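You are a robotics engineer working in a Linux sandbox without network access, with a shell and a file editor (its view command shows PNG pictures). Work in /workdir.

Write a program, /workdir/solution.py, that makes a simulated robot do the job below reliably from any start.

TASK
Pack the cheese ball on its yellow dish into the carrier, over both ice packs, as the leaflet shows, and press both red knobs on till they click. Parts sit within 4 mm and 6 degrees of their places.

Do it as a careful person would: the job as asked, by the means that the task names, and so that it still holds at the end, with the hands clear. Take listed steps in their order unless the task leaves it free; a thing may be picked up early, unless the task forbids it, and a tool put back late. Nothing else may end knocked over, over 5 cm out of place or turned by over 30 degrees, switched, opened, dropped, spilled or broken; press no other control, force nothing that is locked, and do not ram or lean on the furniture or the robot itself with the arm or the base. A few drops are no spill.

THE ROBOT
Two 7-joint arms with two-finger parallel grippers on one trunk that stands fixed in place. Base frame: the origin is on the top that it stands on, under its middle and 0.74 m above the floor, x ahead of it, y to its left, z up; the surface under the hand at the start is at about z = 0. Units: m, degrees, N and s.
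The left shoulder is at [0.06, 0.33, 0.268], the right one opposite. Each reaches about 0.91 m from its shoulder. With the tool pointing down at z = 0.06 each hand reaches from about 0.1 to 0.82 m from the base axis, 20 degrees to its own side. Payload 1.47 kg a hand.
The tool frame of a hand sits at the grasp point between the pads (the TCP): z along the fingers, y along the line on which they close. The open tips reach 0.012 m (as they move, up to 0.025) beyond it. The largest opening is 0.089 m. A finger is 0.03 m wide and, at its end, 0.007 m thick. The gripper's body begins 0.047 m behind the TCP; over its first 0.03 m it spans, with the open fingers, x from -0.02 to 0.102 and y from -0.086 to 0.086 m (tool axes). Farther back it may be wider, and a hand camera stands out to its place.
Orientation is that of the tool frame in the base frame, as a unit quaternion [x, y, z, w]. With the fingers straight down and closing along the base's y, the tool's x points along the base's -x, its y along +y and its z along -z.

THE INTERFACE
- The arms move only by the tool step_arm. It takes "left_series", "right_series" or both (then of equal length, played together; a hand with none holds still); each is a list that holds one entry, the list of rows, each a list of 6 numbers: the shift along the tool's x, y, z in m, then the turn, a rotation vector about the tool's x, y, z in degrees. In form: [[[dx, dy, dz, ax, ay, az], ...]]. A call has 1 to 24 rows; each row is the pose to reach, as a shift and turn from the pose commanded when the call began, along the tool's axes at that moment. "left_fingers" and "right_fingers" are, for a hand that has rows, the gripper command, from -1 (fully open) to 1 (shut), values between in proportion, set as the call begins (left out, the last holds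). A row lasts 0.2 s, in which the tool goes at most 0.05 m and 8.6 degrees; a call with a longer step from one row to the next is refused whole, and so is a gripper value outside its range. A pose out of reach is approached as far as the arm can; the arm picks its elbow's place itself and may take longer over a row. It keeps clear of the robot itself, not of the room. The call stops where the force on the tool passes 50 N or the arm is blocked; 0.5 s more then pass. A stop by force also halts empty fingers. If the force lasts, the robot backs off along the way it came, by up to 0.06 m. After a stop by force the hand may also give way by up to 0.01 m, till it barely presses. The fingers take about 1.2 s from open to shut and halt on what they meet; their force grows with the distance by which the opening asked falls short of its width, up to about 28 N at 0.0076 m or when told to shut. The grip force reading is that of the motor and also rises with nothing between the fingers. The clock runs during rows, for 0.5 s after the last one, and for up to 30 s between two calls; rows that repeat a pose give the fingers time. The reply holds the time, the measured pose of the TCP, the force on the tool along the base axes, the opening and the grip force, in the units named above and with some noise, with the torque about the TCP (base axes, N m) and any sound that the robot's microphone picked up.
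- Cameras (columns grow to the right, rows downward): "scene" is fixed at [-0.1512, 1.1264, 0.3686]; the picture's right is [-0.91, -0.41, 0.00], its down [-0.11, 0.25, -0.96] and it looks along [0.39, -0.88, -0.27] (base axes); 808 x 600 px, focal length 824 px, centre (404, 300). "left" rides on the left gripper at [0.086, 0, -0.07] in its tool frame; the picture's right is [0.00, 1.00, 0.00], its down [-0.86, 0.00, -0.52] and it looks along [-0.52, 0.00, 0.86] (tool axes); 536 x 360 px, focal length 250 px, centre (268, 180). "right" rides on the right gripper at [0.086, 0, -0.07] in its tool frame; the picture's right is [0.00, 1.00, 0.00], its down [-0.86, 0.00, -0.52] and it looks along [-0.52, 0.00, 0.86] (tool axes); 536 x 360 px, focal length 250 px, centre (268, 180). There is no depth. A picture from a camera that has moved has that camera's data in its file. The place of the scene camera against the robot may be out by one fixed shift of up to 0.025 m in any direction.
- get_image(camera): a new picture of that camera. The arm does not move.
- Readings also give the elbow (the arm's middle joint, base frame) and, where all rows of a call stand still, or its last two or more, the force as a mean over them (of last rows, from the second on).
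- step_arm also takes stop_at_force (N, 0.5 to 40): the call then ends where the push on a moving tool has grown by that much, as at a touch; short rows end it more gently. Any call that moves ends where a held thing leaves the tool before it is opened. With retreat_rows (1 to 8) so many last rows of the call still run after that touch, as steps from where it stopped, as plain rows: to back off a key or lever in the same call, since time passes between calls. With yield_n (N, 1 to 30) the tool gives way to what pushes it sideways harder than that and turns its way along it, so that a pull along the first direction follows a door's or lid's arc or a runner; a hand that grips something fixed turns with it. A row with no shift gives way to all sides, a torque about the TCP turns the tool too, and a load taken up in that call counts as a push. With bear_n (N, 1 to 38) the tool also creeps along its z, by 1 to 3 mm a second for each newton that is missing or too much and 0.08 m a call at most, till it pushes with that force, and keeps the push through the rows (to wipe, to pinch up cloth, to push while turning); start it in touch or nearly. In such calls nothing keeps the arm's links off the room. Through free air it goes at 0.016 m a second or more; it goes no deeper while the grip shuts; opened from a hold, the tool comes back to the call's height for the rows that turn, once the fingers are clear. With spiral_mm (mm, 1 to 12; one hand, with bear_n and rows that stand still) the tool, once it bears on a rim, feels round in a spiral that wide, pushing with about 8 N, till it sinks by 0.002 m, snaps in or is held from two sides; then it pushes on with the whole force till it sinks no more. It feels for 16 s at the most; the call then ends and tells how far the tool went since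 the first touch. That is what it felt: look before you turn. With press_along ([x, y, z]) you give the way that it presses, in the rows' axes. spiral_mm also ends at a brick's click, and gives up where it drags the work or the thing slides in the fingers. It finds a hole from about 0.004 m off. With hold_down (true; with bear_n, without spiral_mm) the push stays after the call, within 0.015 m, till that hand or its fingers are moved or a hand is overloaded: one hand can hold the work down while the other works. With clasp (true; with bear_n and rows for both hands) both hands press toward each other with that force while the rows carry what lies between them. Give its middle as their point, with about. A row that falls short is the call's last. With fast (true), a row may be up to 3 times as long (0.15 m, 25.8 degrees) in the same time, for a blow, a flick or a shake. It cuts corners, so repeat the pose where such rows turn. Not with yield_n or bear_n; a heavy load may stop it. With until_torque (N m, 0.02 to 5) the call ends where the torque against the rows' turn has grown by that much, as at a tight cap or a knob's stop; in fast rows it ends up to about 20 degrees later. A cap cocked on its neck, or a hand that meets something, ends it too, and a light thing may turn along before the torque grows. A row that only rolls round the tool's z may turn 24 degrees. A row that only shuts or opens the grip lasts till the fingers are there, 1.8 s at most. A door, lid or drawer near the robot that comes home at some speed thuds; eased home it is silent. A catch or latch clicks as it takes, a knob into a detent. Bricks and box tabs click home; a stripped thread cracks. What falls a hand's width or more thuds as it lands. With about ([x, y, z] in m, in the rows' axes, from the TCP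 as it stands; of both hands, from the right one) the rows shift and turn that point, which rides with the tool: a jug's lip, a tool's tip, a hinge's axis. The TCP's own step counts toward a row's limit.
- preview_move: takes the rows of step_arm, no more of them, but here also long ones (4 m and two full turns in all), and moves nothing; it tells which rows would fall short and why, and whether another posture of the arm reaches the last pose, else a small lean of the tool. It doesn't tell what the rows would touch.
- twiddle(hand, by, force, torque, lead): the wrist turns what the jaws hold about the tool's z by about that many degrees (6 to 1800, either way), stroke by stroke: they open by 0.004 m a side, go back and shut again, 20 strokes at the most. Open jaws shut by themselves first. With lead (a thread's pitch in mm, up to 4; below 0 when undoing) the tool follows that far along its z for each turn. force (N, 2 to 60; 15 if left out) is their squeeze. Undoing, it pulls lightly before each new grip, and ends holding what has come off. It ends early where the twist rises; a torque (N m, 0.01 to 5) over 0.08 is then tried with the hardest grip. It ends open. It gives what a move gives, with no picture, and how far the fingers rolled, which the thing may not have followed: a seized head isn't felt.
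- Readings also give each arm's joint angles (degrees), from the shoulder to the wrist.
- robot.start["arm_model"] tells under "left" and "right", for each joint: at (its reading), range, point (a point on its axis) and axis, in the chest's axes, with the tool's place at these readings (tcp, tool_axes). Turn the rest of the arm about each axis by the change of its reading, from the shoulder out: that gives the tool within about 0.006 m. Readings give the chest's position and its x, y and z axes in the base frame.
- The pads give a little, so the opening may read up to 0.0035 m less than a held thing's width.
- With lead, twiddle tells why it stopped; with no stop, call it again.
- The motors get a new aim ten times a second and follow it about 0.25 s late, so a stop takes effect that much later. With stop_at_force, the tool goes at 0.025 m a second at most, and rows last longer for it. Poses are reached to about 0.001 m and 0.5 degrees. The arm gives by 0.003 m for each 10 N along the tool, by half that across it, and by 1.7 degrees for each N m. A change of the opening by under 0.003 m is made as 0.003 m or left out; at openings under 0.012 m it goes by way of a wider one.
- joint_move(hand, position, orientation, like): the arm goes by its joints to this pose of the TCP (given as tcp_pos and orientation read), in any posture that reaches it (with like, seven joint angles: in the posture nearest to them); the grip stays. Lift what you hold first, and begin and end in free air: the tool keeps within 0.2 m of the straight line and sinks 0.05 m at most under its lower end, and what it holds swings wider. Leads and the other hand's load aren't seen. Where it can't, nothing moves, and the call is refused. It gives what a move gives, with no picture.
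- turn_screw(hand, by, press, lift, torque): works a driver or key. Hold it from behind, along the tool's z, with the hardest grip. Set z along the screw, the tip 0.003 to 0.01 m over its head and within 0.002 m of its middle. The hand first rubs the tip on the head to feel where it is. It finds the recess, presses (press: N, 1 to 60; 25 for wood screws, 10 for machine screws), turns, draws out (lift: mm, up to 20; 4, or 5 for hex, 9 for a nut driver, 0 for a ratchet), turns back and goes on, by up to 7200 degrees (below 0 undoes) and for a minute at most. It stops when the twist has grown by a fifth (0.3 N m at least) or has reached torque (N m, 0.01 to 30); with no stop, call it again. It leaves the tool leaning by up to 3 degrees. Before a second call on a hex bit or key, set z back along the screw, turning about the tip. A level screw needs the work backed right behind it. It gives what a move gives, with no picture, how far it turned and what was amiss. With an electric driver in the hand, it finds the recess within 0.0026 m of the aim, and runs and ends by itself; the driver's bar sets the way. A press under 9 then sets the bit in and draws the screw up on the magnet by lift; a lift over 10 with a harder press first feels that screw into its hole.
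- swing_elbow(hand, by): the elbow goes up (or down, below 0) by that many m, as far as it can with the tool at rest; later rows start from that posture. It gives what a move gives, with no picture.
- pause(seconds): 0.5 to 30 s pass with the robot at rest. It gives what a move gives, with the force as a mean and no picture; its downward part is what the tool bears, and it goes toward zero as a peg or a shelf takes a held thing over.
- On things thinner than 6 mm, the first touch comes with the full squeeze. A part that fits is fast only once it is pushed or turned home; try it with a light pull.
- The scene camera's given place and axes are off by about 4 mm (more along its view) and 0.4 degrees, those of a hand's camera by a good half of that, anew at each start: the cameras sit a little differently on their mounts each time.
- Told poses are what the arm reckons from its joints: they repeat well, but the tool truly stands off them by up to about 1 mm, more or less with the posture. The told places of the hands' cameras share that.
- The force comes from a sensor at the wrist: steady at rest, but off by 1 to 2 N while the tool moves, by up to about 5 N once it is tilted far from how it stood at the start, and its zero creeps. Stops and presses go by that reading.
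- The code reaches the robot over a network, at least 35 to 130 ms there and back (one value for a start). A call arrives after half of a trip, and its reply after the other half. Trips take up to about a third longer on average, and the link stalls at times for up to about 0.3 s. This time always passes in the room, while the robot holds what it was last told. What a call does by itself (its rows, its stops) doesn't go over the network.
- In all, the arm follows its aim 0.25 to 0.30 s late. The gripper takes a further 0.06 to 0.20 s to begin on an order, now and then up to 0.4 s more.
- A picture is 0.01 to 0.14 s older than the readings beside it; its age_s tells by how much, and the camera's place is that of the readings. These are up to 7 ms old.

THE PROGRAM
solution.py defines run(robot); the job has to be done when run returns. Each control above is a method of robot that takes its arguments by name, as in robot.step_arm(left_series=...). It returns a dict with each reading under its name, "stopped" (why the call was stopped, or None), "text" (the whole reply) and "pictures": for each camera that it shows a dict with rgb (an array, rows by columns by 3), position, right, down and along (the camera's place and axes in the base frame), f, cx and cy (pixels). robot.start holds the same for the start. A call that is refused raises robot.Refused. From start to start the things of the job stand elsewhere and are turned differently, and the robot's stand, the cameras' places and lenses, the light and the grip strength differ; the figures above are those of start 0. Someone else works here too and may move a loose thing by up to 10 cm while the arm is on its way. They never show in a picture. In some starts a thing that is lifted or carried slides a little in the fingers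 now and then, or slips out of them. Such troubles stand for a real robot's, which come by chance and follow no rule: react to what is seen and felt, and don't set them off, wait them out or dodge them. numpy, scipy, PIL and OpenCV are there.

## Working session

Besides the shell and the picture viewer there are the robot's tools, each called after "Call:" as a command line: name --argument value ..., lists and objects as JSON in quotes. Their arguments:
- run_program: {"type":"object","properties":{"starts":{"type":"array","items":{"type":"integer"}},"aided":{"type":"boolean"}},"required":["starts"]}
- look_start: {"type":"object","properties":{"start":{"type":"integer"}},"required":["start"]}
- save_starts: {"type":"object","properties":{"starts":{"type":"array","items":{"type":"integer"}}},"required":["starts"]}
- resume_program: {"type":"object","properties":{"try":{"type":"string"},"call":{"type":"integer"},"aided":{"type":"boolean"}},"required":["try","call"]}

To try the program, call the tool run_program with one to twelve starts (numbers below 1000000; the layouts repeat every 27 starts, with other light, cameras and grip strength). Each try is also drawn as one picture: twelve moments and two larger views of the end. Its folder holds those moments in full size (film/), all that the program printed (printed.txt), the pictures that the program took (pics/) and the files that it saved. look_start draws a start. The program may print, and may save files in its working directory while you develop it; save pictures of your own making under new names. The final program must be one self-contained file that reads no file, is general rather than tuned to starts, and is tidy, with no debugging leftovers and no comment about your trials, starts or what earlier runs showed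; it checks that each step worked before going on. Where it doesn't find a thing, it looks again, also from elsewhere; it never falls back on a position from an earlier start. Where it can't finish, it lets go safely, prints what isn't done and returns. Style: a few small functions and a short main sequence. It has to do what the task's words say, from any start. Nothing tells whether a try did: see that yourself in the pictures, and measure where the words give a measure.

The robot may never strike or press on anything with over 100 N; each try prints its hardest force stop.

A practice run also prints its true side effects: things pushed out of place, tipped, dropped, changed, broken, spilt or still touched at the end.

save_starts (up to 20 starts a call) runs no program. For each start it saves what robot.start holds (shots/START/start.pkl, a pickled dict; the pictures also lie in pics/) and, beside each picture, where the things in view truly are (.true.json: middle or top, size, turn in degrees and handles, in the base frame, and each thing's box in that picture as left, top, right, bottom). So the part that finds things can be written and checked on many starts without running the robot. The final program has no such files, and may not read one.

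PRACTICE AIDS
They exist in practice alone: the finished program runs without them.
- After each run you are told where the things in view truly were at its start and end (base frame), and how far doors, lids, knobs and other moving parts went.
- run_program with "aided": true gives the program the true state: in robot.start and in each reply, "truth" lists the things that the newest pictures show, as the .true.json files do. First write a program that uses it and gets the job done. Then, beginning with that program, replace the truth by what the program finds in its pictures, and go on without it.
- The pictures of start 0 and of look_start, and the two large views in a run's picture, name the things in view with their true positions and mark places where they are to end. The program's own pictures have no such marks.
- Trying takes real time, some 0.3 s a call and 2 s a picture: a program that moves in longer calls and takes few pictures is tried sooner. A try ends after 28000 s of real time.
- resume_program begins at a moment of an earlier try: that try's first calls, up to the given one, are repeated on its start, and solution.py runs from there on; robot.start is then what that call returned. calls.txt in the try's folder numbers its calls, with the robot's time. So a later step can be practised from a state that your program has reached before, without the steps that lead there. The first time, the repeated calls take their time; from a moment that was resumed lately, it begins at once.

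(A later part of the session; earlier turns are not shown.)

```bash
cd /workdir && wc -l src/*.py && cat src/a_head.py src/b_arm.py
```

```text
   82 src/a_head.py
  149 src/b_arm.py
  205 src/c_move.py
  177 src/d_parts.py
  281 src/e_see.py
  195 src/f_cell.py
  371 src/g_job.py
 1460 total
"""Packs the cheese ball carrier: two ice packs, shelf, dish, dome and two knobs."""
import copy
import heapq
import itertools
from dataclasses import dataclass, replace

import cv2
import numpy as np
from scipy.ndimage import maximum_filter1d
from scipy.spatial.transform import Rotation


class Trouble(Exception):
    """A step did not work out."""


class Slip(Trouble):
    """A part has fallen out of the fingers."""


# ---------------------------------------------------------------- poses

def turn(axis, degrees):
    """Rotation matrices about a coordinate axis, for any array of angles."""
    angle = np.radians(degrees)
    i, j = (axis + 1) % 3, (axis + 2) % 3
    matrix = np.zeros(np.shape(angle) + (3, 3))
    matrix[..., axis, axis] = 1
    matrix[..., i, i] = matrix[..., j, j] = np.cos(angle)
    matrix[..., j, i] = np.sin(angle)
    matrix[..., i, j] = -np.sin(angle)
    return matrix


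def pose(x=0.0, y=0.0, z=0.0, yaw=0.0, pitch=0.0, roll=0.0):
    matrix = np.eye(4)
    matrix[:3, :3] = turn(2, yaw) @ turn(1, pitch) @ turn(0, roll)
    matrix[:3, 3] = x, y, z
    return matrix


def nudge(step):
    """The pose for a shift (m) and a rotation vector (rad)."""
    matrix = pose(*step[:3])
    matrix[:3, :3] = Rotation.from_rotvec(step[3:]).as_matrix()
    return matrix


def carry(frame, points):
    return np.asarray(points, float) @ frame[:3, :3].T + frame[:3, 3]


def raised(frame, height):
    return pose(z=height) @ frame


def tilt_of(frame):
    return np.degrees(np.arccos(np.clip(frame[2, 2], -1, 1)))


def yaw_of(frame):
    return np.degrees(np.arctan2(frame[1, 0], frame[0, 0]))


def wrap(degrees, period=360.0):
    return (degrees + period / 2) % period - period / 2


def apart(a, b):
    """The distance between two poses as seen from above."""
    return np.hypot(*(a - b)[:2, 3])


def gap(a, b):
    """Distance (m) and angle (degrees) between two poses."""
    angle = Rotation.from_matrix(a[:3, :3].T @ b[:3, :3]).magnitude()
    return np.linalg.norm(a[:3, 3] - b[:3, 3]), np.degrees(angle)


inv = np.linalg.inv
DOWN = pose(pitch=180)


# ---------------------------------------------------------------- the arm's shape

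# The right arm's chain; the left arm is its mirror image.
LINKS = np.array([[0, 0, 0], [0, 0, 0], [0, 0, 0], [.0525, 0, .293], [-.0775, 0, .3425],
                  [0, 0, 0], [-.076, 0, .247]])
# The joints are kept within these angles, where the arm is not twisted round itself.
LOW = np.array([-130, -75, -110, 23, -85, 2, -175])
HIGH = np.array([140, 90, 110, 181, 85, 170, 175])
PARKED = np.array([80, 8, -80, 50, 0, 128, 0.0])
WIDE_OPEN = .089
# How far the links from the upper arm to the hand may stand off the posture that was asked for.
SWAY = (.005, .02, .02, .01, .005, 0)
# Capsules round the links: joint frame, one end, other end, radius.
HULL = [(0, (0, 0, -.25), (0, 0, 0), .047), (0, (0, 0, 0), (0, .09, 0), .05),
        (1, (0, .09, 0), (0, .085, .11), .048), (1, (0, .085, .11), (0, 0, .12), .048),
        (2, (0, 0, .12), (0, 0, .2), .048), (2, (0, 0, .2), (.0525, 0, .293), .046),
        (2, (.0525, 0, .293), (.0525, -.08, .293), .046),
        (3, (0, -.08, 0), (-.0775, -.07, .08), .042), (3, (-.0775, -.07, .08), (-.0775, 0, .09), .042),
        (3, (-.0775, 0, .09), (-.0775, 0, .19), .042),
        (4, (0, 0, -.15), (0, -.06, -.07), .033), (4, (0, -.06, -.07), (0, -.06, 0), .035),
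        (5, (0, -.04, 0), (0, .025, 0), .041), (5, (0, 0, 0), (-.076, 0, 0), .041),
        (5, (-.076, 0, 0), (-.076, 0, .09), .041),
        (6, (0, -.015, -.125), (0, .015, -.125), .039), (6, (0, -.025, -.092), (0, .025, -.092), .03),
        (6, (.04, 0, -.105), (.086, 0, -.07), .012), (6, (.087, -.004, -.07), (.087, .004, -.07), .019)]


def beads(start, end, radius):
    """A capsule as a row of spheres: x, y, z, radius."""
    count = int(np.ceil(np.linalg.norm(np.subtract(end, start)) / (.8 * radius))) + 1
    return np.linspace([*start, radius], [*end, radius], count)


def tip_reach(opening):
    """How far the fingertips reach beyond the TCP at this opening."""
    return np.sqrt(.055 ** 2 - (opening / 2 - .009) ** 2) - .030


def chain(joints):
    """Origins and axes of the seven joint frames, seen from the shoulder; the last is the tool."""
    place, axes, frames = np.zeros(3), np.eye(3), []
    for j, link in enumerate(LINKS):
        place = place + axes @ link
        axes = axes @ turn(1 if j % 2 else 2, joints[..., j] + 180 * (j == 6))
        frames.append((place, axes))
    return frames


def solve(tool, rolls):
    """Joint angles [roll, branch, 7] for a tool pose seen from the shoulder; NaN if there are none."""
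    rolls = np.asarray(rolls, float)
    hand = tool[:3, :3] @ turn(2, -rolls - 180)
    wrist = tool[:3, 3] - hand @ LINKS[6]
    upper, fore = LINKS[3], LINKS[4]
    bend = (np.sum(wrist ** 2, 1) - upper @ upper - fore @ fore) / (
        2 * np.linalg.norm(upper) * np.linalg.norm(fore))
    found = []
    with np.errstate(invalid="ignore"):
        q4 = np.degrees(np.arccos(bend) + np.arctan(upper[0] / upper[2]) - np.arctan(fore[0] / fore[2]))
        in_fore = turn(1, -q4) @ upper + fore
        in_hand = np.einsum("nij,ni->nj", hand, wrist)
        swing = np.arccos(in_fore[:, 2] / np.hypot(in_hand[:, 0], in_hand[:, 2]))
    for sign in (1, -1):
        q6 = np.degrees(sign * swing - np.arctan2(in_hand[:, 0], in_hand[:, 2]))
        bent = np.einsum("nij,nj->ni", turn(1, q6), in_hand)
        q5 = np.degrees(np.arctan2(0, in_fore[:, 0]) - np.arctan2(bent[:, 1], bent[:, 0]))
        m = hand @ turn(1, -q6) @ turn(2, -q5) @ turn(1, -q4)
        q1, q3 = np.degrees([np.arctan2(m[:, 1, 2], m[:, 0, 2]), np.arctan2(m[:, 2, 1], -m[:, 2, 0])])
        q2 = np.degrees(np.arccos(np.clip(m[:, 2, 2], -1, 1)))
        found += [[q1, q2, q3, q4, q5, q6, rolls], [q1 + 180, -q2, q3 + 180, q4, q5, q6, rolls]]
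    joints = wrap(np.transpose(found, (2, 0, 1)))
    joints[~np.all((joints > LOW + 4) & (joints < HIGH - 4), axis=2)] = np.nan
    return joints


def strain(joints):
    """How awkward postures are: twisted, nearly stretched or folded, or close to a joint's end."""
    room = np.minimum(joints - LOW, HIGH - joints)
    return (np.sum(np.maximum(0, 1 - room / 25) ** 2, -1) + np.maximum(0, 1 - (joints[..., 3] - 23) / 30) ** 2
            + np.sum((joints[..., [0, 2, 4]] / [250, 130, 180]) ** 2, -1))


def box_distance(points, boxes):
    """Distance of each point from the nearest of the boxes (pose, half sizes)."""
    nearest = np.full(points.shape[:-1], np.inf)
    for frame, half in boxes:
        out = np.abs((points - frame[:3, 3]) @ frame[:3, :3]) - half
        inside = np.minimum(out.max(-1), 0)
        nearest = np.minimum(nearest, np.sqrt(np.sum(np.maximum(out, 0) ** 2, -1)) + inside)
    return nearest


def sphere_distance(a, b):
    """Least distance between two sets of spheres [..., n, 4] and [..., m, 4]."""
    pa, pb = a[..., :3], np.swapaxes(b[..., :3], -1, -2)
    square = np.sum(pa ** 2, -1)[..., None] + np.sum(pb ** 2, -2)[..., None, :] - 2 * pa @ pb
    return (np.sqrt(np.maximum(square, 0)) - a[..., 3:] - b[..., None, :, 3]).min((-1, -2))


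class Shape:
    """Kinematics and collision spheres of one arm."""

    def __init__(self, side, shoulder):
        self.mirror = np.diag([1.0, 1.0 if side == "right" else -1.0, 1.0, 1.0])
        self.root = pose(*shoulder) @ self.mirror
        self.hull = [np.vstack([beads(*c[1:]) for c in HULL if c[0] == j]) for j in range(7)]

    def tool(self, joints):
        frame = np.eye(4)
        frame[:3, 3], frame[:3, :3] = chain(joints)[-1]
        return self.root @ frame @ self.mirror

    def postures(self, tool, rolls):
        return solve(inv(self.root) @ tool @ self.mirror, rolls)

    def nearest(self, tool, like):
        """The posture for a tool pose that is closest to a given one, or None."""
        joints = self.postures(tool, like[6] + np.arange(-40, 41, 2)).reshape(-1, 7)
        away = np.linalg.norm(joints - like, axis=1)
        return None if np.isnan(away).all() else joints[np.nanargmin(away)]

    def spheres(self, joints, opening=WIDE_OPEN, load=()):
        """Spheres in the room for each joint frame, and last for the fingers and their load."""
        side, tip = opening / 2, tip_reach(opening)
        knuckles = beads((0, -side - .022, -.067), (0, side + .022, -.067), .02)
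        fingers = [beads((x, s * (side + .001), tip - .008), (x, s * (side + .012), -.04), .008)
                   for x in (-.008, .008) for s in (1, -1)]
        local = [*self.hull[:6], np.vstack([self.hull[6], knuckles]),
                 np.vstack([*fingers, np.reshape(load, (-1, 4))]) @ self.mirror]
        frames = chain(joints)
        groups = []
        for (place, axes), balls in zip(frames + frames[-1:], local):
            centres = carry(self.root, place[..., None, :] + balls[:, :3] @ np.swapaxes(axes, -1, -2))
            radii = np.broadcast_to(balls[:, 3:], centres.shape[:-1] + (1,))
            groups.append(np.concatenate([centres, radii], -1))
        return groups

    def clearance(self, joints, space, opening=WIDE_OPEN, load=()):
        """Least distance of the arm in these postures [n, 7] from itself and its surroundings."""
        groups = self.spheres(joints, opening, load)
        limb, hand = np.concatenate(groups[1:7], 1), groups[7]
        sway = np.concatenate([np.full(group.shape[1], SWAY[j]) for j, group in enumerate(groups[1:7])])
        limb_gap = box_distance(limb[..., :3], space["solid"] + space["work"]) - limb[..., 3] - sway
        hand_gap = box_distance(hand[..., :3], space["solid"]) - hand[..., 3]
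        return np.min([limb_gap.min(1), hand_gap.min(1),
                       sphere_distance(np.concatenate(groups[1:], 1), space["robot"]),
                       sphere_distance(np.concatenate(groups[4:], 1), np.concatenate(groups[:3], 1)),
                       sphere_distance(np.concatenate(groups[6:], 1), np.concatenate(groups[3:5], 1))], 0)
```

```bash
cd /workdir && cat src/c_move.py src/d_parts.py
```

```text
# ---------------------------------------------------------------- moving

CRUISE = .175       # the hand and its load cross the table above this height
ROLLS = np.arange(-170, 171, 5.0)


def shortest(nodes, passable, verdicts):
    """The shortest chain of nodes from the first to the second; links are tested only when needed."""
    def length(i, j):
        return np.linalg.norm(nodes[i] - nodes[j])
    queue, done = [(0.0, 0.0, [0])], set()
    while queue:
        _, cost, path = heapq.heappop(queue)
        link, last = tuple(path[-2:]), path[-1]
        if last in done:
            continue
        if len(link) == 2 and link not in verdicts:
            verdicts[link] = passable(nodes[link[0]], nodes[last])
        if not verdicts.get(link, True):
            continue
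        if last == 1:
            return [nodes[i] for i in path]
        done.add(last)
        for other in set(range(len(nodes))) - done:
            total = cost + length(last, other) + 20
            heapq.heappush(queue, (total + length(other, 1), total, path + [other]))
    return None


class Arm(Shape):
    """One arm: its latest readings, its plans and its moves."""

    def __init__(self, robot, side):
        chest = robot.start["chest position"]
        super().__init__(side, np.add(chest, robot.start["arm_model"][side]["point"][0]))
        self.robot, self.side, self.heard, self.refused = robot, side, "", np.zeros((0, 7))
        self.held, self.width = None, 0.0       # the part in the fingers, and how wide it is there
        self.gripped = self.mount = None        # its pose and the camera's when it was gripped
        self.note(robot.start)

    def note(self, reply):
        def read(name):
            return np.array(reply[f"{self.side}_{name}"], float)
        self.at = pose(*read("tcp_pos"))
        self.at[:3, :3] = Rotation.from_quat(read("orientation")).as_matrix()
        self.joints, self.opening = read("joint angles"), float(read("gripper_width"))
        self.heard += str(reply.get("heard", ""))
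        if self.held and self.opening < self.width - .004:
            raise Slip(f"the {self.let_go(self.width).kind.name} slipped out of the fingers")
        return reply.get("stopped")

    def let_go(self, opening):
        """Opens the fingers; the part that they held is taken to stay where it is."""
        part, self.held = self.held, None
        part.frame, part.held = self.at @ part.frame, False
        self.set_fingers(opening)
        return part

    @property
    def load(self):
        return self.held.kind.beads(self.held.frame) if self.held else ()

    def look(self):
        self.note(self.robot.pause(seconds=.5))
        return View(self.robot.get_image(camera=self.side)["pictures"][self.side], self)

    def step(self, rows, opening=None, **options):
        options[f"{self.side}_series"] = [np.asarray(rows, float).tolist()]
        if opening is not None:
            options[f"{self.side}_fingers"] = float(np.clip(1 - 2 * opening / WIDE_OPEN, -1, 1))
        return self.note(self.robot.step_arm(**options))

    def glide(self, *targets, stride=.012, **options):
        """Goes straight through these poses; returns why it was stopped, if it was."""
        ways = [inv(self.at) @ target for target in (self.at, *targets)]
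        marks = np.array([np.r_[way[:3, 3], Rotation.from_matrix(way[:3, :3]).as_rotvec(degrees=True)] for way in ways])
        lengths = np.linalg.norm(np.diff(marks, axis=0) / ([stride] * 3 + [4] * 3), axis=1)
        counts = (lengths / max(1, lengths.sum() / (23 - len(targets)))).astype(int) + 1
        rows = [row for a, b, count in zip(marks, marks[1:], counts) for row in np.linspace(a, b, count + 1)[1:]]
        return self.step(rows + rows[-1:], **options)

    def set_fingers(self, opening):
        if self.step(np.zeros((2, 6)), opening):        # a jolt halts the fingers
            self.step(np.zeros((2, 6)), opening)

    def bear(self, force, rows=10, **options):
        """Presses straight down with this force."""
        self.step(np.zeros((rows, 6)), bear_n=force, press_along=(-self.at[2, :3]).tolist(), **options)

    def top_of(self, tool, load=()):
        """The pose above this one from which the hand can cross the table."""
        balls = np.vstack([[0, 0, .02, .015], np.reshape(load, (-1, 4))])
        rise = CRUISE - np.min(carry(tool, balls[:, :3])[:, 2] - balls[:, 3])
        if rise < .005:
            return tool
        top = raised(tool, rise)
        out = carry(top, (0, 0, -.247)) - self.root[:3, 3]
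        reach = np.hypot(*out[:2])
        limit = .076 + np.sqrt(max(.625 ** 2 - out[2] ** 2, 0))
        top[:2, 3] -= out[:2] / reach * max(0, reach - limit)
        return top

    def station(self, tools, space, opening=WIDE_OPEN, load=()):
        """The best run of postures through poses that lie one above the other: (cost, postures)."""
        runs = [self.postures(tools[0], ROLLS)]
        for tool in tools[1:]:
            options = self.postures(tool, ROLLS)
            jump = np.nan_to_num(np.abs(options[:, None] - runs[-1][:, :, None]).max(-1), nan=999)
            chosen = np.take_along_axis(options, jump.argmin(-1)[..., None], 1)
            runs.append(np.where(jump.min(-1)[..., None] < 50, chosen, np.nan))
        runs = np.stack(runs, 2).reshape(-1, len(tools), 7)
        runs = runs[~np.isnan(runs).any((1, 2))]
        if not len(runs):
            return np.inf, None
        runs = runs[np.argsort(strain(runs).max(1))[:40]]
        clear = self.clearance(runs.reshape(-1, 7), space, opening, load).reshape(len(runs), -1).min(1)
        cost = strain(runs).max(1) + 3 * np.maximum(0, 1 - clear / .035) ** 2
        cost[(clear < .003) | self.was_refused(runs, 25).any(1)] = np.inf
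        return cost.min(), runs[cost.argmin()]

    def was_refused(self, joints, reach):
        """Whether a posture within so many degrees of each of these has been refused."""
        return np.any(np.abs(joints[..., None, :] - self.refused).max(-1) < reach, -1)

    def waypoint(self, like, level, dice):
        """A random high posture near a given one; a held part stays as level as it is in the pose level."""
        like = like + dice.normal(0, 15, 7)
        tool = self.tool(like)
        place = pose(*tool[:2, 3], dice.uniform(.2, np.clip(tool[2, 3] + .1, .3, .6)), yaw_of(tool))
        tilt = pose(yaw=-yaw_of(level)) @ level if self.held else pose(roll=180)
        place[:3, :3] = place[:3, :3] @ tilt[:3, :3]
        return self.nearest(place, like)

    def route(self, start, goal, space):
        """Postures that lead from one high posture to another, by way of random ones where needed."""
        space = dict(space, solid=space["solid"] + [box((-9, 9), (-9, 9), (-1, CRUISE - .045))])
        ends, load, level = np.array([start, goal]), self.load, self.tool(start)
        tight = self.clearance(ends, space, self.opening, load) - .004

        def tilt(line):
            upright = (self.mirror @ self.held.frame)[:3, 2]
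            return np.degrees(np.arccos(np.clip(chain(line)[-1][1][:, 2] @ upright, -1, 1)))

        def height(line):
            return self.root[2, 3] + chain(line)[-1][0][:, 2]

        def passable(a, b):
            line = np.linspace(a, b, int(np.abs(b - a).max() / 3) + 2)
            if self.held and (tilt(line).max() > tilt(ends).max() + 35 or height(line).max() > height(ends).max() + rise):
                return False
            away = np.abs(line[:, None] - ends).max(2)
            needed = np.minimum(np.min(tight + margin / 40 * away, 1), margin)
            return (not self.was_refused(line[away.min(1) > 10], 5).any()
                    and np.all(self.clearance(line, space, self.opening, load) > needed))

        dice, nodes = np.random.default_rng(len(self.refused)), [start, goal]
        for margin, rise in ((.02, .06), (.02, .15), (.01, .25), (0, 1)):
            verdicts = {}
            for _ in range(3):
                path = shortest(nodes, passable, verdicts)
                if path:
                    return path
                more = [self.waypoint(start + share * (goal - start), level, dice) for share in dice.random(20)]
                nodes += [node for node in more if node is not None and passable(node, node)]
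        self.refused = np.vstack([self.refused, goal])
        raise Trouble(f"there is no free way for the {self.side} arm")

    def turn_to(self, joints, splits=2):
        """One move by the joints; if it is refused, it is tried in halves."""
        tool = self.tool(joints)
        try:
            return self.note(self.robot.joint_move(
                hand=self.side, position=tool[:3, 3].tolist(), like=joints.tolist(),
                orientation=Rotation.from_matrix(tool[:3, :3]).as_quat().tolist()))
        except self.robot.Refused as refusal:
            if splits:
                return self.turn_to((self.joints + joints) / 2, splits - 1) or self.turn_to(joints, splits - 1)
            self.refused = np.vstack([self.refused, joints])
            raise Trouble(f"the {self.side} arm refused a move: {refusal}") from None

    def swing(self, goal):
        """Goes to a posture by the joints, in pieces short enough to keep to the planned line."""
        way = np.abs(goal - self.joints)
        if way.max() < 1 or (way.max() < 12 and gap(self.at, self.tool(goal))[0] < .003):
            return
        for joints in np.linspace(self.joints, goal, int(np.max(way / ([60] * 6 + [120]))) + 2)[1:]:
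            before = self.joints
            stopped = self.turn_to(joints)
            if stopped:
                self.turn_to(before)
                raise Trouble(f"the {self.side} arm was {stopped}")

    def travel(self, postures, space):
        """Rises, crosses the table to the first of these postures and feels its way down to the last."""
        top = self.top_of(self.at, self.load)
        top = self.joints if top is self.at else self.nearest(top, self.joints)
        if top is None:
            raise Trouble(f"the {self.side} arm cannot rise")
        for joints in self.route(top, postures[0], space):
            self.swing(joints)
        top, goal = self.at, self.tool(postures[-1])
        if gap(top, goal)[0] > .005 and self.glide(goal, stop_at_force=8):
            self.glide(top)
            raise Trouble(f"the {self.side} hand met something on its way down")


# ---------------------------------------------------------------- the parts

def ring(radius, z, x=0.0, y=0.0, count=24):
    angle = np.linspace(0, 2 * np.pi, count, endpoint=False)
    return np.c_[x + radius * np.cos(angle), y + radius * np.sin(angle), np.full(count, z)]


def slab(half_x, half_y, corner, *heights):
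    """Level rectangles with rounded corners, one at each height."""
    return np.vstack([ring(corner, z, sx * (half_x - corner), sy * (half_y - corner), 20)
                      for z in heights for sx in (1, -1) for sy in (1, -1)])


def orb(radius, x, z):
    return np.vstack([ring(radius * np.cos(a), z + radius * np.sin(a), x, count=20)
                      for a in np.linspace(-1.4, 1.4, 11)])


def block(xs, ys, zs):
    return np.array(list(itertools.product(xs, ys, zs)), float)


def piece(colour, *corners):
    return [(colour, np.vstack(corners))]


def pair(colour, *corners):
    """A piece and its twin half a turn away."""
    return [(colour, np.vstack(corners) * (s, s, 1)) for s in (1, -1)]


def box(xs, ys, zs):
    """A box between these bounds as (pose, half sizes)."""
    low, high = np.transpose([xs, ys, zs])
    return pose(*(low + high) / 2), (high - low) / 2


def upright(half_x, half_y, top, bottom=0.0):
    return box((-half_x, half_x), (-half_y, half_y), (bottom, top))


def rolled(degrees):
    """A turn of an ice pack or a knob about its own x, at half its height."""
    return pose(z=.0106, roll=degrees) @ pose(z=-.0106)


@dataclass
class Hold:
    """A way to hold a part."""
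    cost: float
    tool: np.ndarray        # the tool's pose in the part's frame
    width: float            # between the fingers


@dataclass(eq=False)
class Kind:
    """What a part is like. Its frame lies under its middle, with x along its length."""
    name: str
    pieces: list            # convex pieces whose outlines can be seen: (colour, corners)
    boxes: list             # what to keep clear of
    level: float            # height at which its outline is looked for
    period: int = 180       # the turn after which it looks the same
    seats: tuple = ()       # its places in the base's frame
    turns: tuple = (0, 180)     # the ways round in which it is put there
    rests: tuple = (pose(),)    # the ways in which it can lie on the table, the right one first
    pinches: tuple = ()     # places for the fingertips, with the leans of the hand there: (x, height, leans)
    lean: float = 0.0       # the best of these leans
    sides: tuple = ()       # the sides from which it can be pinched so, its top first: (roll, width)
    slack: float = .016     # how far the fingers open to let it go in its seat
    lift: float = .06       # how far it goes straight up or down
    shy: float = 0.0        # how far it is aimed toward the held end, where a catch on the rim can be felt
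    back: float = 0.0       # how far the hand draws back over the seat to bring the base's end into view

    def holds(self):
        for (roll, width), (x, height, leans) in itertools.product(self.sides, self.pinches):
            for lean in leans:
                tips = pose(x, 0, height + .015 * abs(np.sin(np.radians(lean)))) @ DOWN @ pose(pitch=lean)
                cost = abs(lean - self.lean) / 25 + 25 * abs(x - self.pinches[0][0]) + bool(roll)
                yield Hold(cost, rolled(roll) @ tips @ pose(z=-tip_reach(width)), width)

    def beads(self, frame):
        """Small spheres along its edges when it stands in this frame."""
        points = []
        for middle, half in self.boxes:
            grid = block(*[np.linspace(-h, h, int(2 * h / .04) + 2) for h in half])
            points.append(carry(frame @ middle, grid[np.isclose(np.abs(grid), half).sum(1) > 1]))
        return np.pad(np.vstack(points), ((0, 0), (0, 1)), constant_values=.002)


def tub(colour):
    return (piece(colour, slab(.110, .085, .014, .0405, .0057), slab(.106, .080, .010, 0))
            + pair(colour, block((.108, .1487), (-.0217, .0217), (.035, .0405))))


def holes(radius, x, y):
    return pair("hole", ring(radius, 0, x, y), ring(radius, .004, x, y))


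def tabs(z):
    return pair("white", block((.110, .149), (-.0203, .0203), (z, z + .004)))


LEANS = (0, -10, 10, -20, 20, -30, 30, 40)      # about the line on which the fingers close
PINS = pair("teal", ring(.0038, .0445, .133), orb(.0038, .133, .0572))
WALLS = [box((-.110, .110), (.081, .085), (0, .041)), box((.106, .110), (-.085, .085), (0, .041)),
         box((.110, .149), (-.022, .022), (.034, .041)), box((.128, .138), (-.005, .005), (.04, .061))]
BASE = Kind("base", tub("teal") + PINS,
            [upright(.110, .085, .005)] + WALLS + [(pose(yaw=180) @ frame, half) for frame, half in WALLS], .03)
PACK = Kind("ice pack", piece("blue", slab(.0748, .0262, .0054, .0022, .019), slab(.0726, .024, .003, 0, .0212)),
            [upright(.075, .0265, .022)], .012, seats=(pose(0, .04, .005), pose(0, -.04, .005)),
            rests=(pose(), pose(.0106, 0, .0748, pitch=-90), rolled(180),
                   raised(rolled(90), .0156), raised(rolled(-90), .0156)),
            pinches=tuple((x, .009, LEANS) for x in (0, -.015, .015, -.035, .035, -.055, .055)),
            sides=((0, .053), (180, .053), (90, .022), (-90, .022)), slack=.005, back=.045)
SHELF = Kind("shelf", piece("white", slab(.1047, .0796, .010, 0, .004))
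             + holes(.0086, .078, .052) + holes(.0086, .078, -.052)
             + pair("cover", block((.08, .1), (-.003, .003), (.004, .036))),
             [upright(.105, .080, .012), upright(.100, .003, .036)], .004, seats=(pose(z=.030),),
             pinches=((-.087, .012, LEANS),), sides=((0, .006),), lift=.08, shy=.0013)
DISH = Kind("dish", piece("yellow", *[ring(r, z, count=48) for r, z in ((.05, .0023), (.0574, .012), (.0574, .014))])
            + pair("yellow", *[block([x], (-.0027, .0027), [z]) for x, z in
                               ((.0555, .051), (.0733, .051), (.0735, .0236), (.051, .008))])
            + piece("cover", orb(.044, 0, .051)),
            [upright(.057, .040, .014), upright(.040, .057, .014), upright(.038, .038, .095),
             upright(.074, .003, .051)], .02, seats=(pose(z=.034),),
            pinches=((-.0645, .028, (0, -10, -20, -30)),), sides=((0, .006),), lift=.08)
DOME = Kind("dome", piece("teal", orb(.0063, -.033, .1274), orb(.0063, .033, .1274))
            + pair("teal", orb(.0063, .033, .1274), orb(.0063, .040, .1205))
            + pair("teal", orb(.0063, .040, .1205), ring(.0063, .098, .040))
            + tabs(0) + holes(.0051, .133, 0)
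            + piece("clear", slab(.110, .085, .014, 0), slab(.1038, .0784, .0133, .096)),
            [upright(.104, .080, .100), upright(.110, .085, .030), upright(.149, .020, .005),
             upright(.046, .006, .137)], .122, seats=(pose(z=.0405),),
            pinches=((0, .116, LEANS),), lean=10, sides=((0, .013),), lift=.11)
KNOB = Kind("knob", piece("red", ring(.0117, .0178), ring(.0117, .0208), ring(.0105, .022))
            + piece("red", ring(.0102, 0), ring(.0102, .018)),
            [upright(.012, .012, .022)], .012, period=20,
            seats=(pose(-.133, 0, .047), pose(.133, 0, .047, yaw=180)), turns=(0, -15, 15),
            rests=(pose(), pose(.011, 0, .0102, pitch=-85.2), pose(z=.022, pitch=180)),
            pinches=((0, .007, (0, -10, -20, -30)),     # the others serve to stand it up when it has fallen over
                     (-.003, .002, (-30,)), (-.007, -.004, (90,)), (.0048, .0052, (150,))),
            sides=((0, .0225), (90, .022), (-90, .022)))
LEAFLET = Kind("leaflet", piece("white", *[block([.57 * z], (-.21, .21), [z]) for z in (0, .04, .265)]),
               [(pose(.0755, 0, .133, pitch=29.7), np.array([.004, .215, .155]))], 0.0, period=360)
# The base as it shows from close by, maybe through the dome, and as it shows from afar with the dome on.
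GUIDE = replace(BASE, pieces=tub("misty") + PINS)
CLOSED = replace(BASE, level=.1625,
                 pieces=[(colour, corners + (0, 0, .0405)) for colour, corners in DOME.pieces] + tub("misty"))
ORDER = (PACK, SHELF, DISH, DOME, KNOB)


@dataclass(eq=False)
class Part:
    """A part and its pose: in the room, or in the tool's frame while it is held."""
    kind: Kind
    frame: np.ndarray
    held: bool = False
    askew: bool = False     # it lies on something other than the table

    def boxes(self):
        return [(self.frame @ frame, half) for frame, half in self.kind.boxes]

    def middle(self):
        return self.frame @ pose(z=self.kind.level)

    def pivot(self):
        """The frame in which it is thought to move: a level one, or one at the TCP with y across the fingers."""
        if self.held:
            roll = np.degrees(np.arctan2(self.frame[1, 2], self.frame[1, 1]))
            return pose(*-self.frame[:3, 3]) @ self.frame @ pose(roll=roll)
        return pose(*self.frame[:3, 3], yaw_of(self.frame))

    def twins(self):
        """The frames in which it looks the same."""
        return [self.frame @ pose(yaw=yaw) for yaw in range(0, 360, self.kind.period)]
```

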